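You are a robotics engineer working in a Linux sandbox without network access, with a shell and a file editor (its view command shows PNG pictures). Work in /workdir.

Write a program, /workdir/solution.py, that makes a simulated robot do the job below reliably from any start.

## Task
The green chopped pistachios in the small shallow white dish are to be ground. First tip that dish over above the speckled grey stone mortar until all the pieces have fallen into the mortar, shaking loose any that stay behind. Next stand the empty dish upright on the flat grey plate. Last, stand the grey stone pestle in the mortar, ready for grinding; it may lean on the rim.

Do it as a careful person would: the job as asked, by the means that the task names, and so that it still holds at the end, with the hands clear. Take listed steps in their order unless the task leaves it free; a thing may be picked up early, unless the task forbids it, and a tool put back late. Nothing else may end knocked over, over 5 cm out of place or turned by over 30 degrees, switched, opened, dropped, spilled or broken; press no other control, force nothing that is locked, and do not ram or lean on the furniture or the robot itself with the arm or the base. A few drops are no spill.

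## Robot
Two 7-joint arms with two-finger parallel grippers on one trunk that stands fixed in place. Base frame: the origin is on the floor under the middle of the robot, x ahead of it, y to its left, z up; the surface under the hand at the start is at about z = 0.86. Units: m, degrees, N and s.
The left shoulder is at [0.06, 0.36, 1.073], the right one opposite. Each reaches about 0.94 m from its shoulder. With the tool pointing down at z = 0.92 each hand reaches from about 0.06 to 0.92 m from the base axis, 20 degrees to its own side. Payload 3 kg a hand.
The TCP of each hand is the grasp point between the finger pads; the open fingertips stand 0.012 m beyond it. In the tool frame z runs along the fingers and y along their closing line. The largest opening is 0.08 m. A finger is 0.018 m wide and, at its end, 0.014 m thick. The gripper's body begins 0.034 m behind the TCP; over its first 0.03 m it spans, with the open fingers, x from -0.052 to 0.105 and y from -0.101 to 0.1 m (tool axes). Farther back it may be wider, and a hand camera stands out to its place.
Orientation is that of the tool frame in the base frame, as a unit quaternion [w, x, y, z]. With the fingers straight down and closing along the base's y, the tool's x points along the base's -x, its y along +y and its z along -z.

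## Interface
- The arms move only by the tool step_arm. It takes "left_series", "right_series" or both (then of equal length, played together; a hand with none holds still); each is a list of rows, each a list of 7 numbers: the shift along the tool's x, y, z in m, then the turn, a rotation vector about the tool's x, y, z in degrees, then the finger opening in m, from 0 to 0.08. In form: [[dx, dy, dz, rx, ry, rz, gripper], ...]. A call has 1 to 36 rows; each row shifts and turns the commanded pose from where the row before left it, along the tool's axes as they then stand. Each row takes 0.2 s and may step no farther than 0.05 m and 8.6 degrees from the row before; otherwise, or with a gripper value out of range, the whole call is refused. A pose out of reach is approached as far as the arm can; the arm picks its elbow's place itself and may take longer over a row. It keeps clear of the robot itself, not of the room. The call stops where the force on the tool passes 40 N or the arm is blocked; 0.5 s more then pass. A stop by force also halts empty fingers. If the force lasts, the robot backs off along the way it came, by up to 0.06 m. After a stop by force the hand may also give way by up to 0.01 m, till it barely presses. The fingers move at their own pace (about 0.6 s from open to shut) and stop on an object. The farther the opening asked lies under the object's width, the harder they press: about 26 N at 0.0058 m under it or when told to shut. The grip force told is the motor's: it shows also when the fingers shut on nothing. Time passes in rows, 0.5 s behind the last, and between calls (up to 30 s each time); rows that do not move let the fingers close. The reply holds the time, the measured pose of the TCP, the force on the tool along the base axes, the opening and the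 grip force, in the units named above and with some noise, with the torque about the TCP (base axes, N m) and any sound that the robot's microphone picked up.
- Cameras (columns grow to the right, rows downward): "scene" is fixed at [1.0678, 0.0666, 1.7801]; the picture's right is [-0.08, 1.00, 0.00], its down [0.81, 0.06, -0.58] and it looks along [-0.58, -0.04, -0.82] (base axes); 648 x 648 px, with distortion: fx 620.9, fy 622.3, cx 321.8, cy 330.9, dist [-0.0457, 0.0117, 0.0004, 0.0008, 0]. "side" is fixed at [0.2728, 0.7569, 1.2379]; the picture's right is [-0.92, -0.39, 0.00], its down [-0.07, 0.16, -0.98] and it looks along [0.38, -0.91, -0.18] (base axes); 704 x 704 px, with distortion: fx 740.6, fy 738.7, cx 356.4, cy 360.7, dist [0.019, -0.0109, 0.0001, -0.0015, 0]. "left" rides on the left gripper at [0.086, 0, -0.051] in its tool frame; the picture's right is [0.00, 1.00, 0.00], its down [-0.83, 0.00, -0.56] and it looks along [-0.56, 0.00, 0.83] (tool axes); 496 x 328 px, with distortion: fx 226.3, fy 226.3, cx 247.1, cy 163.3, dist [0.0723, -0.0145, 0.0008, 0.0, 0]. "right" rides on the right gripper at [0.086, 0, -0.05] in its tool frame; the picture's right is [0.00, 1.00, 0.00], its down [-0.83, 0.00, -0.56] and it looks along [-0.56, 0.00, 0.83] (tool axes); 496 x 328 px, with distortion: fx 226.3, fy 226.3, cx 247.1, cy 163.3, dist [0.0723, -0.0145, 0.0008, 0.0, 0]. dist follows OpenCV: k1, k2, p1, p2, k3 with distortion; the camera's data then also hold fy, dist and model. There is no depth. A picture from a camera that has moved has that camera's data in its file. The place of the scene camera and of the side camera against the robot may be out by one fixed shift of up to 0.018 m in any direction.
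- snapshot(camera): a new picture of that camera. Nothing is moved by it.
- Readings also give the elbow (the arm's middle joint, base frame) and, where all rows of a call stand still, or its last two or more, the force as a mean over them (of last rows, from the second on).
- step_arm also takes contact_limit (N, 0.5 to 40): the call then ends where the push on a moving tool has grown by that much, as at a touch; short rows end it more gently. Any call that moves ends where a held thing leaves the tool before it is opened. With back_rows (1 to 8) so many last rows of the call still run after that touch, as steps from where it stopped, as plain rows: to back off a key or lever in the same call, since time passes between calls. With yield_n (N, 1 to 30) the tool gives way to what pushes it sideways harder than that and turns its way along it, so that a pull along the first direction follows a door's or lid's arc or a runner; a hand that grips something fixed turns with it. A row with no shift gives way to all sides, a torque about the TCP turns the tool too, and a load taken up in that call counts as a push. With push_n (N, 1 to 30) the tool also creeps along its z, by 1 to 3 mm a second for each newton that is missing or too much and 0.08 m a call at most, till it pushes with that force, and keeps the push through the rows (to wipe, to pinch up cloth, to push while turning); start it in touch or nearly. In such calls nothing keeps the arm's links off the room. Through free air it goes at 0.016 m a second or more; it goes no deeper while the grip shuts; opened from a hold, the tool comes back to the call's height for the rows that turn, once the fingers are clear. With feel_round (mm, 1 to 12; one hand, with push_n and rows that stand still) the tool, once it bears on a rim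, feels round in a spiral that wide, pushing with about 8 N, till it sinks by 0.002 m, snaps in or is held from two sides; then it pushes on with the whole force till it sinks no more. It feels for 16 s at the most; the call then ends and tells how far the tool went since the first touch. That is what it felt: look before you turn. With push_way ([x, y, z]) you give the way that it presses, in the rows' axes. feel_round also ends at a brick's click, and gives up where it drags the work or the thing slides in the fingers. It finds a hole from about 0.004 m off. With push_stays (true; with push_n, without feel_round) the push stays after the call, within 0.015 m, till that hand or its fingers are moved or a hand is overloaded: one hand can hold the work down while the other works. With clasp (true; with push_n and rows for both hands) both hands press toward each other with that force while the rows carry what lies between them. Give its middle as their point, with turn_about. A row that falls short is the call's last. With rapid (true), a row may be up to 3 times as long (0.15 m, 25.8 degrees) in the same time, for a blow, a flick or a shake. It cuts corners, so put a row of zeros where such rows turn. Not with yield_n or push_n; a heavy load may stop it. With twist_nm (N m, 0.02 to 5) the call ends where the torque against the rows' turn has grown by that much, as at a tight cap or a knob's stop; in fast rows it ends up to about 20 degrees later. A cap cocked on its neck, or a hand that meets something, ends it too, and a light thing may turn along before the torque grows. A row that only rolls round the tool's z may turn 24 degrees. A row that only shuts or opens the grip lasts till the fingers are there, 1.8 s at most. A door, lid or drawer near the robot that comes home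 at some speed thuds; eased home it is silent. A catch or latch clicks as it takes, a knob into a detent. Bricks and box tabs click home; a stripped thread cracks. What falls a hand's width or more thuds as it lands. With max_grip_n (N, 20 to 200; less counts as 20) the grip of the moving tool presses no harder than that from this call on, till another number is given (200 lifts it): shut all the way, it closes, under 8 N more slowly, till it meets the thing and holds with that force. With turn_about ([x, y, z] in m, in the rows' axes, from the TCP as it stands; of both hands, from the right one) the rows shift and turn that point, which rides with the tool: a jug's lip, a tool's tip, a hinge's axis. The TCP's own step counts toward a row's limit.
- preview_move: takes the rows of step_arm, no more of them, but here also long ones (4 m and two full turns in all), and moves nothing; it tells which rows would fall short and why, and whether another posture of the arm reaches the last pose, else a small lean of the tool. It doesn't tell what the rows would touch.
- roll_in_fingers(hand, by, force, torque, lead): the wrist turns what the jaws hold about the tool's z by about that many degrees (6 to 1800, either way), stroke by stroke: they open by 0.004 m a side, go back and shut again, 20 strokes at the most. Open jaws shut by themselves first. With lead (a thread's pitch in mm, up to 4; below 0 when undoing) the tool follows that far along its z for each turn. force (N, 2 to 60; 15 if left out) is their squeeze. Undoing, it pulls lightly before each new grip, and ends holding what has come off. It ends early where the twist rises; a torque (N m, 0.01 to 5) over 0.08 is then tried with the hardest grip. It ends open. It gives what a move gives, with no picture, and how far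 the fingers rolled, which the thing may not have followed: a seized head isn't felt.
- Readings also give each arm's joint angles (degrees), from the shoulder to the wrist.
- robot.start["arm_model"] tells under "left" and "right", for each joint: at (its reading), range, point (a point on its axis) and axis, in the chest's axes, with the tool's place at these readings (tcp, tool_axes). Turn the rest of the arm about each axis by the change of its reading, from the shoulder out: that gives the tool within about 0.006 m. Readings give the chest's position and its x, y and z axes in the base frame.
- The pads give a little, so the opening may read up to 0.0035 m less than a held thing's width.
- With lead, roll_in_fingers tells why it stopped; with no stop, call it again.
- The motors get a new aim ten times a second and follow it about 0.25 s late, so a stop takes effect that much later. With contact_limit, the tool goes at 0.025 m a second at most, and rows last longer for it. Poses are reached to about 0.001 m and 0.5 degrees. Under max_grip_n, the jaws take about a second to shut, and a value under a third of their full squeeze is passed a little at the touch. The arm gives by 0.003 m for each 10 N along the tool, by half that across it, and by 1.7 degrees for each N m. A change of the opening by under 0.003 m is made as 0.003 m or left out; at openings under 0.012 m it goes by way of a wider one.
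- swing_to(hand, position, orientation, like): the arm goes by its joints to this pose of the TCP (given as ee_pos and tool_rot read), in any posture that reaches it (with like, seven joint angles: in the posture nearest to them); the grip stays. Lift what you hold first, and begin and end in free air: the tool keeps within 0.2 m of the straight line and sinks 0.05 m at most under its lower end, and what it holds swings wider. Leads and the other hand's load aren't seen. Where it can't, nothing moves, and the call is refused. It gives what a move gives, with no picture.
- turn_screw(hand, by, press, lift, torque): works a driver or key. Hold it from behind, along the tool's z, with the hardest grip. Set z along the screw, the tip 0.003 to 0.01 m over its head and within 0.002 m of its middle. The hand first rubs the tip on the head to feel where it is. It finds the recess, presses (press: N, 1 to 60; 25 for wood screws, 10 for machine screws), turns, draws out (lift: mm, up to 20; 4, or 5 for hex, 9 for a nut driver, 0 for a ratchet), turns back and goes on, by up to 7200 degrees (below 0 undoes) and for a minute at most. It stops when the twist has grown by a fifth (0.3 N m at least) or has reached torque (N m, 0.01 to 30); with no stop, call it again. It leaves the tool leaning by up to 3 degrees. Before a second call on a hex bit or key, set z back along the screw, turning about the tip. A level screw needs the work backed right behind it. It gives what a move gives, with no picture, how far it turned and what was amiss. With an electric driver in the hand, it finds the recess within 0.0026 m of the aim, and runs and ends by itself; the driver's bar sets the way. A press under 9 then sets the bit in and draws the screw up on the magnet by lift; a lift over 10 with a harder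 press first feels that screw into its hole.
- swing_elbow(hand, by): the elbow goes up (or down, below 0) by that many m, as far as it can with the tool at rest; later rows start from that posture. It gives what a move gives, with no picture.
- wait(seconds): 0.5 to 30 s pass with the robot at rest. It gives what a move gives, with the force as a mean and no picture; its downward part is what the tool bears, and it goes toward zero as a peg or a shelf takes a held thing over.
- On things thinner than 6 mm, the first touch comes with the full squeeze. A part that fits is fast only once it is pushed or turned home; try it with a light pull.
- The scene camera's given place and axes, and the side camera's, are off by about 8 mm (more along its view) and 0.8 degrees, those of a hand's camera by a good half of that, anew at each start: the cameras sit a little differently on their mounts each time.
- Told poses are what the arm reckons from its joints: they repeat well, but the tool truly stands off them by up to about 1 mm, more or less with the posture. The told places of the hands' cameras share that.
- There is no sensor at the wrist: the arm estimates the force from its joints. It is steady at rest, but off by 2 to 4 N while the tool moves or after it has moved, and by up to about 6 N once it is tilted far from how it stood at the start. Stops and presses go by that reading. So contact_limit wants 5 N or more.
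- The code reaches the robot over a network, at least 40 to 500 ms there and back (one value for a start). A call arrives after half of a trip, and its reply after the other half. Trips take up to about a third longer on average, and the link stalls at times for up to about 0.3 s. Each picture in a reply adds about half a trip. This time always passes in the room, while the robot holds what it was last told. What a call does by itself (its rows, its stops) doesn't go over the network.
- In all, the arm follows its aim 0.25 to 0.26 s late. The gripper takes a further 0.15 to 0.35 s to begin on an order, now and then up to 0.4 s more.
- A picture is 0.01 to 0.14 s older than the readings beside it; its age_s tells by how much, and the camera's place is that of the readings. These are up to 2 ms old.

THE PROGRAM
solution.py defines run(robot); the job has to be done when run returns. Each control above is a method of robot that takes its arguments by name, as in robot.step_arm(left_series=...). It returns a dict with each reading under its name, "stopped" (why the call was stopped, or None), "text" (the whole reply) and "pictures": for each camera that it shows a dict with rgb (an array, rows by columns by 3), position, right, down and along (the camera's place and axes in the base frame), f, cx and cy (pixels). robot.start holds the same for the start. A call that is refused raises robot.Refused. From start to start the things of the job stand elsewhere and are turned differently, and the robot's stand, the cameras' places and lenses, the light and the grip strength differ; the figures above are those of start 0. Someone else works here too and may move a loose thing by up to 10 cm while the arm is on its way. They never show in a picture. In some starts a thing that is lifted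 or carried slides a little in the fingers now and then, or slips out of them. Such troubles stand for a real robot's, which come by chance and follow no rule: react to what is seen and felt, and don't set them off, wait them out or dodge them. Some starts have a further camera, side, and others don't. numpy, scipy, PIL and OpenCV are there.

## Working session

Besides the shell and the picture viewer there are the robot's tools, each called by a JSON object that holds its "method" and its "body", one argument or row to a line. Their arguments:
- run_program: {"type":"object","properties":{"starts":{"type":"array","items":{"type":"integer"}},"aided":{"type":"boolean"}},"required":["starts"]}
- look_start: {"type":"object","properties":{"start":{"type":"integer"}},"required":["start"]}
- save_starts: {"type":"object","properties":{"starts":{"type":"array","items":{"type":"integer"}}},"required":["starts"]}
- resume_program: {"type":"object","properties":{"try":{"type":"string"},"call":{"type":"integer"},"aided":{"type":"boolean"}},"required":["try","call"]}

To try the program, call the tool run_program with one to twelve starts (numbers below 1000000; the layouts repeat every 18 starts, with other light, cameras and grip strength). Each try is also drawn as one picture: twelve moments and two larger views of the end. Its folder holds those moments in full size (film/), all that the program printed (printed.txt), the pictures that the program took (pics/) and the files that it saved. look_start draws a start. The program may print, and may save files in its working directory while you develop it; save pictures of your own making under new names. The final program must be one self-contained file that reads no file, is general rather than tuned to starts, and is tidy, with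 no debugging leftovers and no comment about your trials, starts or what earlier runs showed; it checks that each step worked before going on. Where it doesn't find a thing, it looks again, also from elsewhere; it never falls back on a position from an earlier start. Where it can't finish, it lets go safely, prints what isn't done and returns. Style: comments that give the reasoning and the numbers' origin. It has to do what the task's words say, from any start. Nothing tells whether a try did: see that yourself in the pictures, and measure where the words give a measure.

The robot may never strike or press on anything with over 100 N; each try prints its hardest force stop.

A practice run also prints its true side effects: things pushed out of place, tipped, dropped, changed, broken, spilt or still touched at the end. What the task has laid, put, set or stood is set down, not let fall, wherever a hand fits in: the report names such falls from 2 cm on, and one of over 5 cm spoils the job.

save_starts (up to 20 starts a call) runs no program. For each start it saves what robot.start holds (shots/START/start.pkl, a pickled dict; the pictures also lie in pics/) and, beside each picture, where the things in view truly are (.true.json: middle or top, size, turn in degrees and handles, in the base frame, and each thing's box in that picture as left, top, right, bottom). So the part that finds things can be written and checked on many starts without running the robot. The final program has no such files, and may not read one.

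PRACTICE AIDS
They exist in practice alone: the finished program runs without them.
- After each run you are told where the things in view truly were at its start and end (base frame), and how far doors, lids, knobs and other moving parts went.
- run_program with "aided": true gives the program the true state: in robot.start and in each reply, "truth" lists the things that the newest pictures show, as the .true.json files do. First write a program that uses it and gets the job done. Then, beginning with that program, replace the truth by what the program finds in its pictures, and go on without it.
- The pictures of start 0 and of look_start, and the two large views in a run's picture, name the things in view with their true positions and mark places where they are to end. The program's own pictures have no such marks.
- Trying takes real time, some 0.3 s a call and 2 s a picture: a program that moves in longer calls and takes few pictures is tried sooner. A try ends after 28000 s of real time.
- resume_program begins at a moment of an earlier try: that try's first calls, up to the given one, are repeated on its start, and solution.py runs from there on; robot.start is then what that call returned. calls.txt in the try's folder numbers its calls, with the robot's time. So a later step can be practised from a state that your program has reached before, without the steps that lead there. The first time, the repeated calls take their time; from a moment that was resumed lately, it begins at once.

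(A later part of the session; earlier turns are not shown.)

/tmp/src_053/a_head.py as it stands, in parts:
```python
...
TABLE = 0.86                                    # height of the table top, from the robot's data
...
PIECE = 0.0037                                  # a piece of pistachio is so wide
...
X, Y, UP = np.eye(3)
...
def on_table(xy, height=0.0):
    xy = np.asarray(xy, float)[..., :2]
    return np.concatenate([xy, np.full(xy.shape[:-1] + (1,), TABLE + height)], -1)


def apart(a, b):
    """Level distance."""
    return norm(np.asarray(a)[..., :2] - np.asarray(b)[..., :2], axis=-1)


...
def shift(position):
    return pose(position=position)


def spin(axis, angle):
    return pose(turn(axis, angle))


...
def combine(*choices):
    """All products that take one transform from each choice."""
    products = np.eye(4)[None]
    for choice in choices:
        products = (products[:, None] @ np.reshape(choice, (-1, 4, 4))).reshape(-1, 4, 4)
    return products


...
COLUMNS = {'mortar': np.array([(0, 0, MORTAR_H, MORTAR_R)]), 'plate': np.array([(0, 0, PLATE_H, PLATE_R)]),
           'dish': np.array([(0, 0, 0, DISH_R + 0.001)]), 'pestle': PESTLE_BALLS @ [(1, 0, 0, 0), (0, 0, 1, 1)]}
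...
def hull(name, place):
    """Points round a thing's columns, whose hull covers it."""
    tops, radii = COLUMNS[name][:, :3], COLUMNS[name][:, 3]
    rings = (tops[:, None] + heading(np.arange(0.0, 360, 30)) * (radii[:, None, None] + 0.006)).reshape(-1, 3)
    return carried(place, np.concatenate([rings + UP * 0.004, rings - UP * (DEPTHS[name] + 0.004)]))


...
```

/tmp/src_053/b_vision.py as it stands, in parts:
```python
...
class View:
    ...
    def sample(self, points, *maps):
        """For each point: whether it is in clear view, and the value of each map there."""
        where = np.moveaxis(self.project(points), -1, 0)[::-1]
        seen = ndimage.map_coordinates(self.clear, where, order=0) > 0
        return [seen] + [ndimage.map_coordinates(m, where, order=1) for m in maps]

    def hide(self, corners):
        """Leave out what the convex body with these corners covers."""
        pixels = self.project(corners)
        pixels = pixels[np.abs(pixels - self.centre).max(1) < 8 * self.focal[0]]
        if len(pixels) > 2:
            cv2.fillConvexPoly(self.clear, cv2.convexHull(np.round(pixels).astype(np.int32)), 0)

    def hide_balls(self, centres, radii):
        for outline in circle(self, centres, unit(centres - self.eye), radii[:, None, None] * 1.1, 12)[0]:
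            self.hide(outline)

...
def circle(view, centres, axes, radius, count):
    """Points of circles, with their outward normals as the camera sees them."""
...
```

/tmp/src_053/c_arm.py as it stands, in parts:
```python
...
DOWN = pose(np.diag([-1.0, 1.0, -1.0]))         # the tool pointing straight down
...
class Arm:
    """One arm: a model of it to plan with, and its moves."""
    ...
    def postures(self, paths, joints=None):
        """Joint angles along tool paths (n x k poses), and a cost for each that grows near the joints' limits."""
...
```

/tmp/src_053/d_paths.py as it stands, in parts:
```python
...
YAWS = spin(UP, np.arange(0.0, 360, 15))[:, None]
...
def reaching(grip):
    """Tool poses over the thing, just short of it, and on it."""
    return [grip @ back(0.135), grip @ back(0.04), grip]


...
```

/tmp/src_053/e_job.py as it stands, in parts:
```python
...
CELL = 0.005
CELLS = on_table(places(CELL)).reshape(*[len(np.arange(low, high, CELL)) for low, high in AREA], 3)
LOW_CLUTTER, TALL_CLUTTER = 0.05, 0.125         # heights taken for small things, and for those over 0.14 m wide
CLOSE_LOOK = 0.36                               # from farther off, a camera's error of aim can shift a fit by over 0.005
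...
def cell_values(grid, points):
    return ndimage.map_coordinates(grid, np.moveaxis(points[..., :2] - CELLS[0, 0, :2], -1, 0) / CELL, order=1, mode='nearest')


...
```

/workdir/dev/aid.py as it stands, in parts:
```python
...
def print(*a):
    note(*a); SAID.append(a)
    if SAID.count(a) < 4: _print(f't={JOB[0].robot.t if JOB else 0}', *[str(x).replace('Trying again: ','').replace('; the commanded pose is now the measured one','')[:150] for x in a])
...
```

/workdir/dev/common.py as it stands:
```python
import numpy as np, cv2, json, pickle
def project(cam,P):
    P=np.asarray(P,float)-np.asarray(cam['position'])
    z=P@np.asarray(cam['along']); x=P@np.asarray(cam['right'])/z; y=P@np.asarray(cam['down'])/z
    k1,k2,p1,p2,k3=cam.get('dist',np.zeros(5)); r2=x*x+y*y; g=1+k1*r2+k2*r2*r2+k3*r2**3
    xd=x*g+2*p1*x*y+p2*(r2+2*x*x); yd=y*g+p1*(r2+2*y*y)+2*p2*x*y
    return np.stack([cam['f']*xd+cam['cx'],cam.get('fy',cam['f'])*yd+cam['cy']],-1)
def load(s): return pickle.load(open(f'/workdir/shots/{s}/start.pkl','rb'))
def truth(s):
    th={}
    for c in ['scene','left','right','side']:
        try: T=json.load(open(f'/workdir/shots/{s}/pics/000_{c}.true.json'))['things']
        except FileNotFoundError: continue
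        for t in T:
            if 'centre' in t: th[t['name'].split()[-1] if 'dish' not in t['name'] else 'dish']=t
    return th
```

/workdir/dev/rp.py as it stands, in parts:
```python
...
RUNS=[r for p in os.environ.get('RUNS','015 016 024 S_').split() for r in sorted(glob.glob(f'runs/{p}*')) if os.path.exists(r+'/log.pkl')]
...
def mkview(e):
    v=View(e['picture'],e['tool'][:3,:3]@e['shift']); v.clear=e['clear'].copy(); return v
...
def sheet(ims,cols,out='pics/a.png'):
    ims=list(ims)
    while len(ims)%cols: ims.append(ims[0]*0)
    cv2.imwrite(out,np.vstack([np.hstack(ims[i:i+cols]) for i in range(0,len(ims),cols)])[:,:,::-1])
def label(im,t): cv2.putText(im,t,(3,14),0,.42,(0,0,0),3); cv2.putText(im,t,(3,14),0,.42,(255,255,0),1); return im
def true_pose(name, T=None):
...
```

View /workdir/pics/a.png

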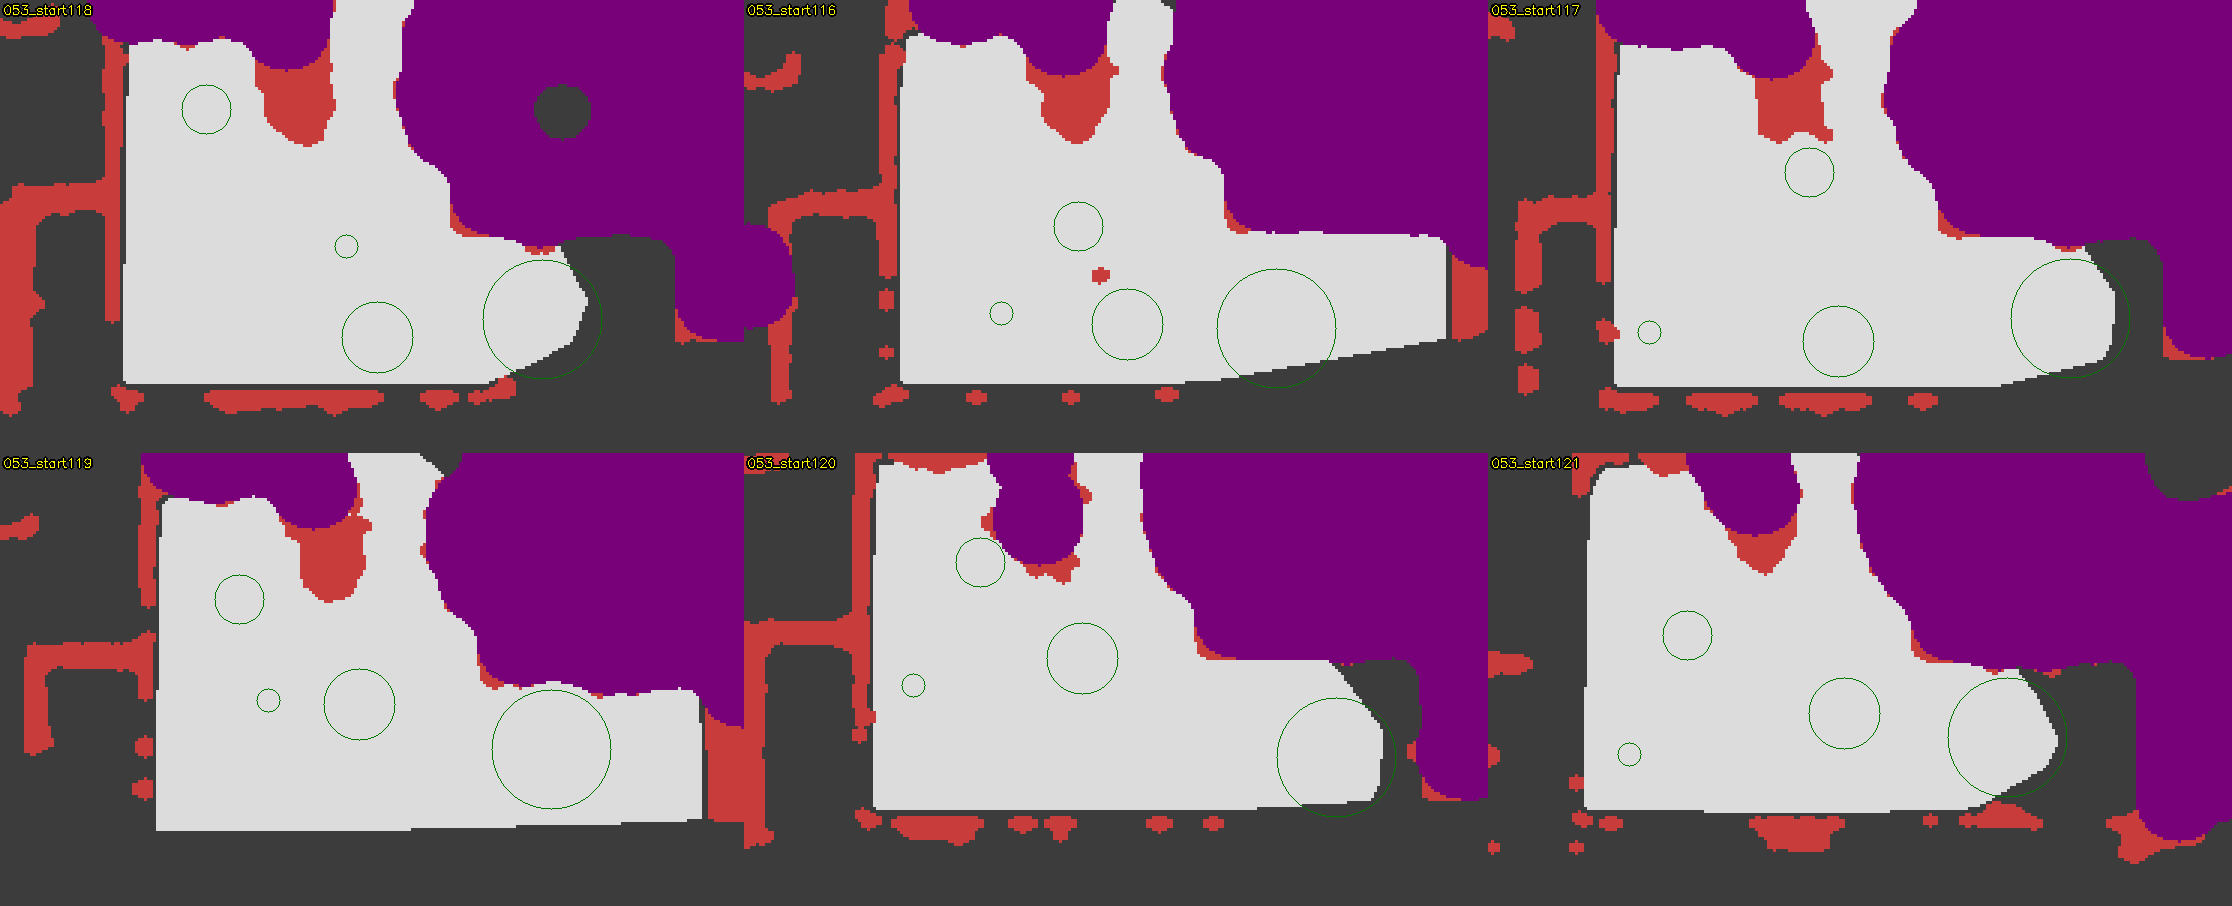

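```bash
cd /workdir; export OMP_NUM_THREADS=1; cat src/d_paths.py | sed -n 1,147p | grep -n "def pickings" -A14; cat dev/exp.sh dev/exp_pick3.py; cat > dev/lit2.py <<'E'
exec(open('dev/rp.py').read())
def old(v,low):
    cov=.015+LOW_CLUTTER*apart(CELLS,v.eye)/(v.eye[2]-TABLE); return low>cov
def new(m):
    def f(v,low):
        rays=(v.eye-CELLS)*LOW_CLUTTER/(v.eye[2]-TABLE)
        return np.min([cell_values(low,CELLS+s*rays) for s in np.linspace(0,1,4)],0)>m
    return f
D={'old':old,'n15':new(.015),'n8':new(.008)}
for r in RUNS:
    if not os.path.exists(r+'/maps.pkl'): continue
    L=pickle.load(open(r+'/log.pkl','rb')); low=pickle.load(open(r+'/maps.pkl','rb')); lit={k:np.zeros(CELLS.shape[:2]) for k in D}; peak={k:(0,0) for k in D}
    for i,e in enumerate(L[:60]):
        if i<2 or not all(n in e['truth'] for n in ('dish',)): continue
        v=mkview(e)
        for n in COLUMNS:
            if n not in e['truth']: continue
            p=true_pose(n,e['truth'])
            if n=='dish' and e['truth'][n]['tilt']>10: v.hide_balls(np.array([e['truth'][n]['centre']]),np.array([.05]))
            else: v.hide(hull(n,p))
        base=(norm(CELLS-v.eye,axis=-1)<CLOSE_LOOK)&(low[2]>.01)
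        for k,f in D.items():
            near=base&f(v,low[0])
            if not near.any(): continue
            s,c=v.sample(CELLS[near],v.crumbs); lit[k][near]=np.where(s,c*(CELL/PIECE)**2,lit[k][near]); peak[k]=max(peak[k],(round(lit[k].sum(),1),i))
    print(r[5:],' '.join(f'{k}: {peak[k][0]}#{peak[k][1]} end {lit[k].sum():.1f} |' for k in D),flush=True)
E
(RUNS="053 048" python dev/lit2.py > /tmp/l1.txt &  RUNS="045 044" python dev/lit2.py > /tmp/l2.txt; wait); cat /tmp/l1.txt /tmp/l2.txt
```

```text
129:def pickings():
130-    """Open fingers come down on the table round a spot.  They stay 0.001 m over it: on it, they would jam on thin pieces.
131-
132-    Leaning adds reach, but then only a corner of each fingertip sweeps the table.
133-    """
134-    tools = combine(YAWS, shift(UP * 0.013), spin(Y, [0, 15, -15]), DOWN)
135-    tools[:, 2, 3] += PAD[0] * np.abs(tools[:, 2, 0])
136-    return np.stack(reaching(tools), 1)
137-
138-
139-def makeshift(paths):
140-    """A cost for each path, by how far it departs from the first in the thing's tilt at the start and place at the end."""
141-    return 0.15 * angle_between(paths[:, 0, 2, :3], paths[0, 0, 2, :3]) + 25 * norm(paths[:, -1, :2, 3], axis=1)
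142-
143-
#!/bin/bash
# exp.sh file params
cd /workdir; ./build.sh truth >/dev/null; sed "s/PARAMS/$2/" dev/$1 >> solution.py


def run(robot):
    global PINCHES
    TRUTH.clear(); LOG.clear(); CALLS.clear(); JOB.clear(); SAID.clear()
    robot = Proxy(robot); job = Job(robot); a = job.arms[0]; PINCHES = PARAMS
    job.at = {'mortar': shift(on_table((.6, .083))), 'plate': shift(on_table((.593, -.269))), 'pestle': shift(on_table((.86, .32)))}
    job.at['dish'] = shift(on_table((.556, -.077), DISH_H)); job.inland = np.ones(CELLS.shape[:2]) * (apart(CELLS, (.73, .2)) < .13); job.tipped = True
    a.go([a.raised(a.aim, 1.03), shift((.70, .2, 1.03)) @ DOWN], BRISK); job.view(a)
    try:
        for k in range(4):
            try: job.gather(); break
            except Trouble as t: print(t); job.recover(t)
    finally:
        pickle.dump(LOG, open('log.pkl', 'wb')); open('trace.txt', 'w').write('\n'.join(CALLS) + '\n')
        _print([c.split()[-3] for c in CALLS if c.startswith('pinch') and 'hoped' in c])
053_start116 old: 1.8#20 end 0.0 | n15: 1.8#20 end 0.0 | n8: 1.8#20 end 0.0 |
053_start117 old: 0.0#20 end 0.0 | n15: 0.1#20 end 0.1 | n8: 0.1#20 end 0.1 |
053_start118 old: 0.2#31 end 0.2 | n15: 77.5#5 end 73.4 | n8: 102.3#8 end 97.9 |
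053_start119 old: 0.7#25 end 0.0 | n15: 0.7#25 end 0.0 | n8: 0.7#25 end 0.0 |
053_start120 old: 0.0#20 end 0.0 | n15: 0.0#20 end 0.0 | n8: 0.0#20 end 0.0 |
053_start121 old: 0.0#22 end 0.0 | n15: 0.0#22 end 0.0 | n8: 0.0#22 end 0.0 |
053_start122 old: 0.1#24 end 0.1 | n15: 0.7#12 end 0.1 | n8: 0.7#12 end 0.1 |
053_start123 old: 0.0#26 end 0.0 | n15: 0.3#22 end 0.2 | n8: 0.7#22 end 0.2 |
053_start124 old: 0.0#24 end 0.0 | n15: 0.0#24 end 0.0 | n8: 0.0#24 end 0.0 |
053_start125 old: 0.0#20 end 0.0 | n15: 0.0#20 end 0.0 | n8: 0.0#20 end 0.0 |
048_start102 old: 0.2#23 end 0.0 | n15: 0.2#23 end 0.0 | n8: 0.2#23 end 0.0 |
048_start106 old: 0.0#59 end 0.0 | n15: 0.1#44 end 0.0 | n8: 0.1#44 end 0.0 |
048_start107 old: 0.0#26 end 0.0 | n15: 0.4#14 end 0.1 | n8: 0.6#14 end 0.4 |
048_start108 old: 0.0#22 end 0.0 | n15: 0.0#22 end 0.0 | n8: 0.0#22 end 0.0 |
048_start111 old: 0.0#34 end 0.0 | n15: 0.0#34 end 0.0 | n8: 0.0#34 end 0.0 |
048_start83 old: 0.2#16 end 0.0 | n15: 0.5#12 end 0.0 | n8: 0.5#12 end 0.0 |
045_start100 old: 0.0#31 end 0.0 | n15: 0.0#31 end 0.0 | n8: 0.2#21 end 0.0 |
045_start101 old: 97.8#45 end 97.6 | n15: 100.2#45 end 99.9 | n8: 101.6#45 end 101.3 |
045_start102 old: 65.7#45 end 64.4 | n15: 109.0#37 end 93.9 | n8: 111.8#37 end 97.6 |
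045_start103 old: 0.8#20 end 0.1 | n15: 1.0#29 end 0.1 | n8: 1.0#29 end 0.1 |
045_start104 old: 0.0#30 end 0.0 | n15: 0.1#23 end 0.0 | n8: 0.1#23 end 0.0 |
045_start105 old: 0.0#43 end 0.0 | n15: 0.0#43 end 0.0 | n8: 0.0#43 end 0.0 |
045_start106 old: 0.0#59 end 0.0 | n15: 0.1#30 end 0.0 | n8: 0.1#48 end 0.0 |
045_start107 old: 0.0#42 end 0.0 | n15: 0.2#29 end 0.1 | n8: 0.3#29 end 0.1 |
045_start108 old: 0.0#56 end 0.0 | n15: 0.0#56 end 0.0 | n8: 0.0#56 end 0.0 |
045_start109 old: 0.0#47 end 0.0 | n15: 0.3#19 end 0.0 | n8: 0.3#19 end 0.0 |
045_start110 old: 0.0#31 end 0.0 | n15: 0.0#31 end 0.0 | n8: 0.0#31 end 0.0 |
045_start111 old: 178.1#7 end 178.1 | n15: 178.1#7 end 178.1 | n8: 178.1#7 end 178.1 |
044_start10 old: 0.0#31 end 0.0 | n15: 0.0#31 end 0.0 | n8: 0.0#31 end 0.0 |
044_start12 old: 0.1#26 end 0.0 | n15: 0.5#26 end 0.0 | n8: 0.5#26 end 0.0 |
044_start13 old: 0.2#20 end 0.0 | n15: 0.2#20 end 0.0 | n8: 0.2#20 end 0.0 |
044_start15 old: 0.1#20 end 0.0 | n15: 0.2#20 end 0.0 | n8: 0.2#20 end 0.0 |
044_start16 old: 0.0#47 end 0.0 | n15: 0.0#47 end 0.0 | n8: 0.0#47 end 0.0 |
044_start2 old: 0.1#22 end 0.0 | n15: 0.1#22 end 0.0 | n8: 0.1#22 end 0.0 |
044_start4 old: 0.0#33 end 0.0 | n15: 0.0#33 end 0.0 | n8: 0.0#33 end 0.0 |
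044_start7 old: 0.0#35 end 0.0 | n15: 0.0#35 end 0.0 | n8: 0.0#35 end 0.0 |
044_start83 old: 81.9#45 end 81.9 | n15: 205.5#38 end 188.3 | n8: 210.1#38 end 193.5 |
044_start9 old: 0.0#31 end 0.0 | n15: 0.8#2 end 0.7 | n8: 10.7#2 end 5.3 |
```

```bash
cd /workdir; export OMP_NUM_THREADS=1; cat src/d_paths.py; cat src/c_arm.py | sed -n 1,120p
```

```text
# ---------------------------------------------------------------- grips and paths

# A path is a row of key poses of the held thing (or of the empty tool) in the frame of the thing it leads to.
# The functions give many paths that are all the same to the task, but not to the arm.
YAWS = spin(UP, np.arange(0.0, 360, 15))[:, None]
# Level moves that a lying pestle may be given, in its own frame: a shift, and a turn about where it balances.
LEVEL = shift(X * PESTLE_BALANCE) @ spin(Y, -PESTLE_SLOPE)
SLIDES = combine(LEVEL, shift([0 * X, *[length * way for length in (0.06, 0.12) for way in heading(np.arange(0.0, 360, 30))]]),
                 spin(UP, [0, 35, -35, 70, -70]), inv(LEVEL))[1:]

# Tipping: (angle, the lip's place ahead of the mortar's middle, its height over the rim).  The lip stays as low
# as the foot of the dish, and later the palm, allow, and a little short because the pieces fall forward.
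TIPPING = np.array([(0, 0.030, 0.065), (25, 0.015, 0.045), (50, 0.0, 0.032), (70, -0.008, 0.025), (90, -0.010, 0.025),
                    (105, -0.010, 0.040), (118, -0.008, 0.054), (128, -0.005, 0.070)])
FALLING = 4                                     # index of the first angle on the way to which pieces may fall
PESTLE_SWING = 70                               # so far its weight turns the pestle in a light pinch
PESTLE_LEAN = 22                                # off plumb: under 19 the bulb slides off the wall, over 26 it may skid
SWING_ERROR = 12                                # the swing is seen no better than this


def back(distance):
    """A step back along the fingers."""
    return shift(UP * -distance)


def reaching(grip):
    """Tool poses over the thing, just short of it, and on it."""
    return [grip @ back(0.135), grip @ back(0.04), grip]


def liftings(grip):
    return YAWS @ np.array([*reaching(grip), shift(UP * 0.03) @ grip])


def swung(grip, angle=PESTLE_SWING):
    """The grip once the pestle has swung about its knob."""
    return shift(X * PESTLE_KNOB) @ spin(Y, angle) @ shift(X * -PESTLE_KNOB) @ grip


def raisings(grip):
    """The fingers lift the thin end in an arc about the bulb, till the pestle is plumb.

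    At first the bulb stays on the table and the pestle turns in the pinch.  For the rest, where its weight has
    little lever, it hangs free and the hand turns with it.
    """
    rise, lift = np.array([(15, 0), (30, 0), (45, 0.001), (58, 0.003), (PESTLE_SWING, 0.010), (90 + PESTLE_SLOPE, 0.020)]).T
    return np.array([[*reaching(grip), *shift(np.outer(lift, UP)) @ spin(Y, -rise) @ swung(grip, rise.clip(max=PESTLE_SWING))]])


def uprootings(grip):
    return spin(X, np.arange(0.0, 360, 30))[:, None] @ np.array([*reaching(grip), shift(X * 0.02) @ grip])


def squared(grip):
    """The grip once jaws that stood askew to the lying pestle have shut, and turned it."""
    return pose(turn(UP, 90 - bearing(grip[:3, 1]) % 180) @ grip[:3, :3], grip[:3, 3])


def slidings(grip, slides):
    """The pestle is eased off the table by 3 mm and drawn along."""
    ease = shift(UP * 0.003)
    return np.array([[*reaching(grip), *ease @ between(grip, end, [0, 0.5, 1]), end] for end in slides @ squared(grip)])


class Hold(NamedTuple):
    """A way to take a thing."""
    name: str
    grips: np.ndarray                           # tool poses in the thing's frame; the first is the ideal
    paths: Callable                             # from a grip to the tool paths that take the thing with it
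    opening: float                              # on the way in and out
    widths: tuple                               # what a good grip reads; the pads give by up to 0.003
    squeeze: float = FULL_SQUEEZE
    settled: Callable = np.asarray              # from a grip to what it has become when the thing is carried


# The dish is wider than the jaws open, so they pinch its wall, leaning as the wall does.  With the TCP level with
# the rim the inner fingertip ends just over the bend to the floor.  A sideways lean adds reach.  The lightest
# squeeze is ample for so light a dish, and jolts the pieces least should the pinch give and catch again.
BY_RIM = Hold('dish', combine(shift([-DISH_R, 0, 0.0015]), spin(Y, -DISH_WALL), spin(UP, [90, -90]), DOWN,
                              [back(-0.0018), spin(Y, -18), spin(Y, 18)]), liftings, 0.018, (0.0012, 0.0055), LIGHT_SQUEEZE)
# The wall has 14 flats.  On a flat the pinch reads 0.0028 and lets the dish slide; astride the edge between two
# it reads 0.0043 and holds far better.
FLAT, ON_FLAT, ASTRIDE = 360 / 14, 0.0032, 0.0038
# Taken by the knob, the pestle (3 N) pulls with 0.2 N m.  The lightest pinch holds about a third of that, so it
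# works as a hinge in which the bulb stays down.  The fingertips pass 0.002 to 0.005 m over the table.  A hand that
# leans toward the bulb has to have its camera on the other side.
BY_THIN_END = Hold('pestle', combine(shift([PESTLE_KNOB - 0.007, 0, 0.0015]),
                                     [*combine(spin(Y, [0, 8, 16, 24]), spin(UP, [180, 0])), *spin(Y, [-8, -15]) @ spin(UP, 180)],
                                     DOWN), raisings, 0.056, (0.021, 0.033), LIGHT_SQUEEZE, swung)
# A pestle that stands on end is taken from above.
BY_TOP = Hold('pestle', combine(shift(X * (PESTLE_KNOB + 0.001)), spin(Y, [90, 70, 110]), DOWN), uprootings, 0.066, (0.021, 0.033))
# If the thin end is too far off, or too near the mortar for the palm, the pestle is first moved by another part.
BY_ANY_PART = Hold('pestle', combine(shift([(PESTLE_BALANCE, 0, 0.005), (0.005, 0, 0.003)]), spin(UP, [0, 25, -25]),
                                     spin(Y, [0, 12, -12]), spin(X, [0, 9, -9]), spin(UP, [180, 0]), DOWN),
                   slidings, 0.066, (0.021, 0.042), settled=squared)


def pourings():
    """The lip opposite the grip goes down: no finger is in the way, and the weight does not twist the pinch."""
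    angle, ahead, height = TIPPING.T
    return YAWS @ shift(np.outer(ahead, X) + np.outer(MORTAR_H + height, UP)) @ spin(Y, angle) @ shift(X * -DISH_R)


def settings(height=0.0, short=0.0):
    """The dish comes from the side of the grip down on a surface at this height, so much short of the middle."""
    return YAWS @ shift([(-short - 0.03, 0, height + 0.12), (-short, 0, height + 0.016), (-short, 0, height)]) @ RESTING['dish']


def platings():
    """The plate's floor is flat to 0.055 m from its middle, so the foot may stand 0.02 m off it to spare reach."""
    return np.concatenate([settings(PLATE_FLOOR), settings(PLATE_FLOOR, 0.02)])


def standings():
    """The pestle goes plumb into the bore, leans till its shaft lies on the rim, and slides down to the floor.

    The hand leans less than that, and the rim turns the pestle the rest of the way in the pinch: so no gap is left,
    through which it would fall and kick the bulb away.  It may lean either way in that hinge, and to spare reach it
    may lean already as it goes in, with room to swing back.
    """
    leant = leaning(PESTLE_LEAN) @ shift(np.outer([0.018, 0], X)) @ swung(pose(), -SWING_ERROR)
    bulbs = np.outer([MORTAR_H + 0.025 + BULB, MORTAR_FLOOR + 0.03 + BULB], UP)
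    paths = [YAWS @ np.concatenate([pose(turn(Y, lean - 90), bulbs - X * room), leant]) for lean, room in ((0, 0), (PESTLE_LEAN, 0.012))]
    return np.concatenate([path @ spin(X, roll) for path in paths for roll in (0, 180)])


def pickings():
    """Open fingers come down on the table round a spot.  They stay 0.001 m over it: on it, they would jam on thin pieces.

    Leaning adds reach, but then only a corner of each fingertip sweeps the table.
    """
    tools = combine(YAWS, shift(UP * 0.013), spin(Y, [0, 15, -15]), DOWN)
    tools[:, 2, 3] += PAD[0] * np.abs(tools[:, 2, 0])
    return np.stack(reaching(tools), 1)


def makeshift(paths):
    """A cost for each path, by how far it departs from the first in the thing's tilt at the start and place at the end."""
    return 0.15 * angle_between(paths[:, 0, 2, :3], paths[0, 0, 2, :3]) + 25 * norm(paths[:, -1, :2, 3], axis=1)


def lookouts(distances, slants):
    """Tool poses from which the camera has the origin in its line of sight."""
    return combine(YAWS[::2], spin(Y, slants), shift(np.outer(distances, UP)), spin(Y, SIGHT_ANGLE), spin(UP, 180), DOWN,
                   shift(-CAMERA))[:, None]


# ---------------------------------------------------------------- the arms

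# The hand as balls (x, y, z, radius) in the tool frame, from the gripper's data and the arm's looks.
FINGER = np.array([(0, 0.007, 0.003, 0.010), (0, 0.009, -0.010, 0.011), (0, 0.018, -0.026, 0.012)])
FINGERS = 2 * len(FINGER)
HAND = np.array([(0, y, -0.066, 0.033) for y in (-0.072, -0.036, 0, 0.036, 0.072)]
                + [(0, -0.086, -0.050, 0.017), (0, 0.086, -0.050, 0.017), (-0.034, 0, -0.054, 0.024),
                   (0.090, 0, -0.059, 0.026), (0.050, 0, -0.080, 0.016),                      # camera and its stalk
                   (0, 0, -0.130, 0.070), (0, 0, -0.190, 0.055), (0, 0, -0.250, 0.052)])      # wrist
# The forearm: (share of the way from wrist to elbow, offset toward the robot's middle, radius).
FOREARM = np.array([(0, -0.005, 0.055), (0, 0.075, 0.058), (0.22, 0.080, 0.045), (0.45, 0.045, 0.065),
                    (0.70, 0, 0.070), (1, 0, 0.100)])

CAMERA, WRIST = np.array([0.086, 0, -0.051]), np.array([0, 0, -0.21])
SIGHT_ANGLE = -28                               # about the tool's y: the middle of the view that the fingers leave free
SIGHT = turn(Y, SIGHT_ANGLE) @ UP
EASY_REACH = 0.74                               # from shoulder to wrist; the arm is straight at 0.80
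DOWN = pose(np.diag([-1.0, 1.0, -1.0]))         # the tool pointing straight down
OPEN = 0.08
BRISK, STEADY, GENTLE, FEELING = (0.045, 8.2), (0.02, 6), (0.006, 3), (0.003, 3)     # paces: m and degrees a row of 0.2 s
LIGHT_SQUEEZE, FULL_SQUEEZE = 20, 200           # N; the least and the greatest limit that the grip takes
TOUCH = 7                                       # N; the force reading is off by up to 4 N while the arm moves


class Trouble(Exception):
    """A step did not go as planned.  It is tried again from what can then be seen."""


class BadGrip(Trouble):
    """What is held has to be put down and taken anew."""


class OutOfReach(BadGrip):
    """No arm can get there as things stand."""


class Failure(Exception):
    """The job cannot be finished."""


class Arm:
    """One arm: a model of it to plan with, and its moves."""

    def __init__(self, robot, side):
        self.robot, self.side = robot, side
        model = robot.start['arm_model'][side]
        chest = pose(np.transpose(robot.start['chest axes']), robot.start['chest position'])
        self.axes = unit(model['axis'] @ chest[:3, :3].T)
        self.points = carried(chest, np.array(model['point']))
        self.tool = chest @ pose(Rotation.from_matrix(np.transpose(model['tool_axes'])).as_matrix(), model['tcp'])
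        self.zero = np.array(model['at'])
        self.low, self.high = np.array(model['range']).T
        # The arm is stretched where joint 4 reads 26, and the wrist loses a freedom where joint 6 reads 0.
        self.low[[3, 5]] = 27, 6
        self.shoulder = self.points[0]
        self.inward = -np.sign(self.shoulder[1])
        self.note(robot.start)
        self.aim = self.pose                    # rows count from the commanded pose, not the measured one
        self.opening = min(self.width, OPEN)
        self.rest = self.pose
        self.aside = shift(self.shoulder + [0.24, -0.34 * self.inward, 0.20]) @ DOWN
        self.camera_shift = np.zeros(3)

    def note(self, reply):
        quaternion = np.roll(reply[self.side + '_tool_rot'], -1)
        self.pose = pose(Rotation.from_quat(quaternion).as_matrix(), reply[self.side + '_ee_pos'])
        self.joints = np.array(reply[self.side + '_joint angles'])
        self.width = reply[self.side + '_width']

    def links(self, joints):
        """How each link has moved since the start, for joint angles (..., 7)."""
        rotations = turn(self.axes, joints - self.zero)
        steps = pose(rotations, self.points - (rotations @ self.points[..., None])[..., 0])
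        return np.stack(list(itertools.accumulate(np.moveaxis(steps, -3, 0), np.matmul)), -3)

    def solve(self, goals, joints, rounds):
        """Joint angles for tool poses by damped least squares, and how far each misses (0.2 m count as 1 rad).

        Joint 3 stays, and so the elbow stays up; the real arm, which may also swing its elbow, can do no less.
        """
        for _ in range(rounds):
            links = self.links(joints)
            tool = links[:, -1] @ self.tool
            miss = np.hstack([(goals - tool)[:, :3, 3], 0.2 * np.radians(rotation_vector(goals @ inv(tool)))])
            axes = (links[..., :3, :3] @ self.axes[..., None])[..., 0]
            levers = tool[:, None, :3, 3] - carried(links, self.points[:, None])[..., 0, :]
            effect = np.concatenate([np.cross(axes, levers), 0.2 * axes], -1)
            effect[:, 2] = 0
            step = np.degrees(effect @ np.linalg.solve(np.swapaxes(effect, 1, 2) @ effect + 1e-4 * np.eye(6), miss[..., None]))[..., 0]
            joints = joints + step / np.maximum(np.abs(step).max(1, keepdims=True) / 25, 1)
            joints[:, :6] = np.clip(joints[:, :6], self.low[:6], self.high[:6])
        return joints, norm(miss, axis=1)

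    def postures(self, paths, joints=None):
        """Joint angles along tool paths (n x k poses), and a cost for each that grows near the joints' limits."""
        if joints is None:
            joints = np.tile(self.zero * [1, 1, 0, 1, 0, 1, 1], (len(paths), 1))
            seed = self.links(joints[:1])[0, -1] @ self.tool
            joints[:, 6] += twist(inv(seed) @ paths[:, 0]) * np.sign(self.axes[6] @ self.tool[:3, 2])
            joints, _ = self.solve(paths[:, 0], joints, 10)
            middle = (self.low[6] + self.high[6]) / 2
            joints[:, 6] = (joints[:, 6] - middle + 180) % 360 - 180 + middle
        else:
            joints = np.tile(joints, (len(paths), 1))
        postures, costs = [], np.zeros(len(paths))
        for goals in np.swapaxes(paths, 0, 1):
            joints, miss = self.solve(goals, joints, 7)
            margin = np.minimum(joints - self.low, self.high - joints).min(1)
            costs = np.maximum(costs, np.where((miss > 0.001) | (margin < 0), np.inf, np.exp(-margin.clip(0) / 15) + 3 * np.exp(-margin.clip(0) / 8)))
            postures.append(joints)
        return np.stack(postures, 1), costs

    def balls(self, joints, opening):
        """The hand and forearm as centres (..., m, 3) and radii (m); the fingers come first."""
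        finger = FINGER + [0, opening / 2, 0, 0]
        hand = np.concatenate([finger, finger * [1, -1, 1, 1], HAND])
        links = self.links(joints)
        elbow = carried(links[..., 3, :, :], self.points[3:4])
```

```bash
cd /workdir; export OMP_NUM_THREADS=1; cat dev/fake.py | head -50; cat > dev/e14.py <<'E'
exec(open('dev/rp.py').read())
st=pickle.load(open('shots/10/start.pkl','rb'))
class R: start=st
arm=Arm(R,'left')
for lean in (0,15,30,45,60):
    out=[]
    for y in (0,.15,.3):
        best=0
        for x in np.arange(.8,1.15,.01):
            tools=combine(YAWS,shift(UP*.013),spin(Y,[lean,-lean]),DOWN); P=shift(on_table((x,y)))@np.stack(reaching(tools),1)
            if np.isfinite(arm.postures(P)[1]).any(): best=x
        out.append(round(best,2))
    print(lean,out)
for s in range(18):
    T=truth(s) if False else None
import json
for s in range(18):
    f=glob.glob(f'shots/{s}/pics/*scene.true.json')[0]; j=json.load(open(f)); 
    it=j if isinstance(j,list) else j.get('things',j)
    print(s,[ (str(t.get('name'))[:14],np.round(t.get('middle',t.get('top')),2)[:2].tolist()) for t in it if 'dish' in str(t.get('name'))] if isinstance(it,list) else list(it)[:3])
E
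python dev/e14.py
```

```text
"""kinematic stand-in for the robot, to exercise the planner offline"""
import sys,os,time; sys.path.insert(0,'dev'); from common import load,truth
src=open('solution.py').read(); G={}; exec(compile(src,'solution.py','exec'),G); globals().update(G); os.makedirs('/tmp/fake',exist_ok=True)
class Fake:
    class Refused(Exception): pass
    def __init__(s,n,moves={}):
        s.start=load(n); s.T=truth(n)
        for k,d in moves.items():
            s.T[k]['centre']=list(np.add(s.T[k]['centre'],d))
            if k=='pestle': s.T[k]['handles']=[list(np.add(s.T[k]['handles'][0],d))]
        s.start['truth']=list(s.T.values()); s.arm={h:Arm(s,h) for h in('left','right')}; s.t=0; s.held=None
    def run(s,k,do):
        h='left' if 'left_series' in k else 'right'; a=s.arm[h]; p=a.pose; q=a.joints[None]; short=False
        for r in k[h+'_series']:
            if do: assert norm(r[:3])<.0501 and norm(r[3:6])<8.61,r
            p=p@pose(Rotation.from_rotvec(r[3:6],degrees=True).as_matrix(),r[:3]); q,m=a.solve(p[None],q,10); short|=m[0]>.002
        if not do: return {'text':'fall short' if short else 'ok'}
        a.pose=p; a.joints=q[0]; s.t+=.5+.2*len(k[h+'_series']); w=r[6]
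        if w==0 and not s.held:
            n=min(('dish','pestle'),key=lambda n:apart(s.T[n]['centre'],p[:3,3])); s.held=(h,n,inv(p)@true_pose(n,s.T))
        elif s.held and s.held[0]==h:
            j=G['JOB'][0]; n=s.held[1]
            if w>0: s.held=None
            else:
                P=p@j.in_hand
                if n=='dish': s.T[n]=dict(s.T[n],centre=list(P[:3,3]-P[:3,2]*.0145))
                else:
                    s.T[n]=dict(s.T[n],centre=list(P[:3,3]+P[:3,0]*PESTLE_MIDDLE),handles=[list(P[:3,3]+P[:3,0]*.09)])
        if w==0: w={'dish':.0045,'pestle':.027}[s.held[1]]
        return {'t':round(s.t,1),'text':'','stopped':None,h+'_ee_pos':np.round(p[:3,3],3).tolist(),h+'_tool_rot':np.roll(Rotation.from_matrix(p[:3,:3]).as_quat(),1),h+'_joint angles':q[0].round().tolist(),h+'_width':w,h+'_grip_force':0,h+'_force':0,'truth':list(s.T.values())}
    def step_arm(s,**k): return s.run(k,True)
    def swing_to(s,hand,position,orientation,like):
        a=s.arm[hand]; a.pose=a.rest; a.joints=np.array(like); s.t+=4; h=hand
        return {'t':round(s.t,1),'text':'','stopped':None,h+'_ee_pos':list(position),h+'_tool_rot':list(orientation),h+'_joint angles':like,h+'_width':.05,'truth':list(s.T.values())}
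    def preview_move(s,**k): return s.run(k,False)
    def snapshot(s,camera): return {'pictures':s.start['pictures']}
if __name__=='__main__':
    import io,contextlib
    for n in map(int,sys.argv[2:]):
        f=Fake(n); t=time.time(); b=io.StringIO(); cwd=os.getcwd(); os.chdir('/tmp/fake')
        try:
            with contextlib.redirect_stdout(b): run(f)
        finally:
            os.chdir(cwd); L=b.getvalue().split('\n')
            print('==',n,f'cpu {time.time()-t:.1f} sim {f.t:.0f}',[c for c in G['CALLS'] if c[:5] in('slide','no sl')]); print('\n'.join(l for l in L if l and (sys.argv[1]=='v' or l[0]!=' ' or 'preview' in l)))
0 [0, np.float64(0.82), np.float64(0.85)]
15 [np.float64(0.83), np.float64(0.89), np.float64(0.91)]
30 [np.float64(0.88), np.float64(0.93), np.float64(0.95)]
45 [np.float64(0.9), np.float64(0.95), np.float64(0.97)]
60 [np.float64(0.9), np.float64(0.95), np.float64(0.97)]Traceback (most recent call last):
  File "/workdir/dev/e14.py", line 20, in <module>
    print(s,[ (str(t.get('name'))[:14],np.round(t.get('middle',t.get('top')),2)[:2].tolist()) for t in it if 'dish' in str(t.get('name'))] if isinstance(it,list) else list(it)[:3])
                                       ~~~~~~~~^^^^^^^^^^^^^^^^^^^^^^^^^^^^^^^^
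    return _wrapfunc(a, 'round', decimals=decimals, out=out)
    return _wrapit(obj, method, *args, **kwds)
    result = getattr(arr, method)(*args, **kwds)
TypeError: unsupported operand type(s) for *: 'NoneType' and 'float'
```

```bash
cd /workdir; export OMP_NUM_THREADS=1; cat > dev/e15.py <<'E'
exec(open('dev/rp.py').read())
for s in range(18):
    T=truth(s); print(s,{n:np.round(T[n]['centre'][:2],2).tolist() for n in ('dish','mortar','plate','pestle') if n in T})
E
python dev/e15.py; grep -h "grip<take<pour.*G=[12]" runs/053*/trace.txt runs/045*/trace.txt runs/044*/trace.txt | wc -l;  for r in runs/053* runs/045* runs/044*; do echo -n "${r#runs/} "; grep -m1 -B4 "grip<take<pour.*G=[12]" $r/trace.txt | grep -o "find dish.*p=.*\|grip<take<pour.*p=[^]]*]" | grep -o "p=.*" | tr '\n' ' '; echo; done
```

```text
0 {'dish': [0.78, 0.06], 'mortar': [0.55, 0.08], 'plate': [0.55, -0.22], 'pestle': [0.78, 0.22]}
1 {'dish': [0.9, 0.28], 'mortar': [0.54, 0.06], 'plate': [0.54, -0.16], 'pestle': [0.71, 0.18]}
2 {'dish': [0.87, 0.27], 'mortar': [0.6, 0.09], 'plate': [0.65, -0.23], 'pestle': [0.58, 0.33]}
3 {'dish': [0.85, 0.27], 'mortar': [0.74, 0.0], 'plate': [0.55, -0.38], 'pestle': [0.56, 0.14]}
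4 {'dish': [0.67, 0.22], 'mortar': [0.67, -0.0], 'plate': [0.57, -0.24], 'pestle': [0.83, 0.26]}
5 {'dish': [0.82, 0.21], 'mortar': [0.61, 0.01], 'plate': [0.54, -0.26], 'pestle': [0.75, 0.06]}
6 {'dish': [0.82, 0.07], 'mortar': [0.64, 0.02], 'plate': [0.6, -0.3], 'pestle': [0.88, 0.25]}
7 {'dish': [0.76, 0.16], 'mortar': [0.6, 0.08], 'plate': [0.59, -0.27], 'pestle': [0.86, 0.32]}
8 {'dish': [0.73, 0.06], 'mortar': [0.56, -0.02], 'plate': [0.56, -0.27], 'pestle': [0.58, 0.19]}
9 {'dish': [0.82, 0.08], 'mortar': [0.54, 0.04], 'plate': [0.57, -0.35], 'pestle': [0.55, 0.35]}
10 {'dish': [0.92, 0.28], 'mortar': [0.54, -0.01], 'plate': [0.57, -0.28], 'pestle': [0.69, 0.04]}
11 {'dish': [0.86, 0.22], 'mortar': [0.69, 0.02], 'plate': [0.61, -0.3], 'pestle': [0.69, 0.17]}
12 {'dish': [0.92, 0.23], 'mortar': [0.76, 0.06], 'plate': [0.6, -0.37], 'pestle': [0.72, 0.34]}
13 {'dish': [0.8, 0.29], 'mortar': [0.67, 0.02], 'plate': [0.63, -0.25], 'pestle': [0.6, 0.38]}
14 {'dish': [0.71, 0.11], 'mortar': [0.56, 0.15], 'plate': [0.54, -0.2], 'pestle': [0.66, 0.33]}
15 {'dish': [0.91, 0.29], 'mortar': [0.79, 0.11], 'plate': [0.6, -0.17], 'pestle': [0.6, 0.37]}
16 {'dish': [0.77, 0.02], 'mortar': [0.61, 0.16], 'plate': [0.48, -0.38], 'pestle': [0.72, 0.22]}
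17 {'dish': [0.78, 0.1], 'mortar': [0.6, 0.08], 'plate': [0.55, -0.17], 'pestle': [0.78, 0.28]}
36
053_start116 p=[0.728 0.061 0.89 ] cpu=0.0 p=[0.7275, 0.1012, 0.8897] 
053_start117 
053_start118 p=[0.919 0.277 0.89 ] cpu=0.0 p=[0.8777, 0.2772, 0.8894] 
053_start119 p=[0.861 0.218 0.89 ] cpu=0.0 p=[0.825, 0.2384, 0.8887] 
053_start120 p=[0.922 0.227 0.89 ] cpu=0.0 p=[0.8799, 0.2268, 0.8912] 
053_start121 
053_start122 p=[0.711 0.115 0.89 ] cpu=0.0 p=[0.6992, 0.0759, 0.8896] 
053_start123 
053_start124 p=[0.768 0.018 0.89 ] cpu=0.0 p=[0.7385, -0.0105, 0.8899] 
053_start125 p=[0.783 0.102 0.89 ] cpu=0.0 p=[0.7727, 0.0628, 0.8901] 
045_start100 p=[0.923 0.273 0.89 ] cpu=0.0 p=[0.883, 0.2835, 0.8899] 
045_start101 p=[0.861 0.219 0.89 ] cpu=0.0 p=[0.8258, 0.2395, 0.8902] 
045_start102 p=[0.809 0.193 0.89 ] cpu=0.0 p=[0.7737, 0.2138, 0.8915] 
045_start103 p=[0.799 0.287 0.89 ] cpu=0.0 p=[0.7888, 0.247, 0.8895] 
045_start104 p=[0.711 0.114 0.89 ] cpu=0.0 p=[0.7004, 0.0745, 0.8895] 
045_start105 p=[0.909 0.289 0.89 ] cpu=0.0 p=[0.873, 0.309, 0.8901] 
045_start106 p=[0.769 0.017 0.89 ] cpu=0.0 p=[0.7397, -0.0112, 0.8898] 
045_start107 p=[0.784 0.105 0.89 ] cpu=0.0 p=[0.7643, 0.1403, 0.8903] 
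045_start108 p=[0.778 0.056 0.89 ] cpu=0.0 p=[0.7431, 0.0359, 0.8893] 
045_start109 p=[0.9   0.284 0.89 ] cpu=0.0 p=[0.8599, 0.2943, 0.8894] 
045_start110 p=[0.87  0.272 0.89 ] cpu=0.0 p=[0.8411, 0.2435, 0.8902] 
045_start111 
044_start10 p=[0.921 0.274 0.89 ] cpu=0.0 p=[0.8812, 0.2845, 0.8897] 
044_start12 p=[0.924 0.226 0.89 ] cpu=0.0 p=[0.9127, 0.267, 0.8912] 
044_start13 
044_start15 p=[0.908 0.287 0.89 ] cpu=0.0 p=[0.8734, 0.3075, 0.8896] 
044_start16 p=[0.77  0.018 0.89 ] cpu=0.0 p=[0.7406, -0.011, 0.8889] 
044_start2 p=[0.871 0.274 0.89 ] cpu=0.0 p=[0.8415, 0.2437, 0.8901] 
044_start4 p=[0.665 0.216 0.89 ] cpu=0.0 p=[0.6939, 0.2444, 0.8898] 
044_start7 p=[0.765 0.157 0.89 ] cpu=0.0 p=[0.7542, 0.1968, 0.8895] 
044_start83 p=[0.861 0.22  0.89 ] cpu=0.0 p=[0.8261, 0.2405, 0.8893] 
044_start9 p=[0.816 0.082 0.89 ] cpu=0.0 p=[0.7806, 0.0617, 0.8897] 
```

```bash
cd /workdir; export OMP_NUM_THREADS=1; cat > dev/lit3.py <<'E'
exec(open('dev/rp.py').read())
ims=[]
for a in sys.argv[1:]:
    r,lo,hi=a.split(':'); r='runs/'+r
    L=pickle.load(open(r+'/log.pkl','rb')); low=pickle.load(open(r+'/maps.pkl','rb')); lit=np.zeros(CELLS.shape[:2]); seen=lit>1
    for i,e in list(enumerate(L))[int(lo):int(hi)]:
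        v=mkview(e)
        for n in COLUMNS:
            if n in e['truth']: v.hide(hull(n,true_pose(n,e['truth'])))
        rays=(v.eye-CELLS)*LOW_CLUTTER/(v.eye[2]-TABLE)
        near=(norm(CELLS-v.eye,axis=-1)<CLOSE_LOOK)&(low[2]>.01)&(np.min([cell_values(low[0],CELLS+s*rays) for s in np.linspace(0,1,4)],0)>.008)
        if not near.any(): continue
        s,c=v.sample(CELLS[near],v.crumbs); lit[near]=np.where(s,c*(CELL/PIECE)**2,lit[near]); seen[near]|=s
    im=np.zeros((*CELLS.shape[:2],3),np.uint8)+60; im[low[2]>0]=170; im[seen]=230; im[low[0]<=0]=(200,60,60)
    im=(im*(1-lit.clip(0,.5)*2)[...,None]).astype(np.uint8)
    im=cv2.resize(im,None,fx=5,fy=5,interpolation=cv2.INTER_NEAREST)
    c=np.array(L[2]['truth']['dish']['centre']); p=((c[:2]-CELLS[0,0,:2])/CELL*5).astype(int); cv2.circle(im,(int(p[1]),int(p[0])),42,(0,120,0),1)
    d=apart(CELLS,c); print(r,lit.sum().round(),[round(lit[d<x].sum()) for x in (.04,.06,.08,.1,.12,.15,.2)])
    ims.append(label(np.ascontiguousarray(im[::-1,::-1][:,:700]),r))
sheet(ims,2)
E
python dev/lit3.py 053_start118:4:10 044_start83:4:12 045_start101:4:14 045_start102:4:14
```

```text
runs/053_start118 98.0 [0, 0, 35, 79, 98, 98, 98]
runs/044_start83 159.0 [2, 9, 51, 117, 145, 159, 159]
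runs/045_start101 0.0 [0, 0, 0, 0, 0, 0, 0]
runs/045_start102 101.0 [13, 38, 64, 75, 77, 83, 89]
```

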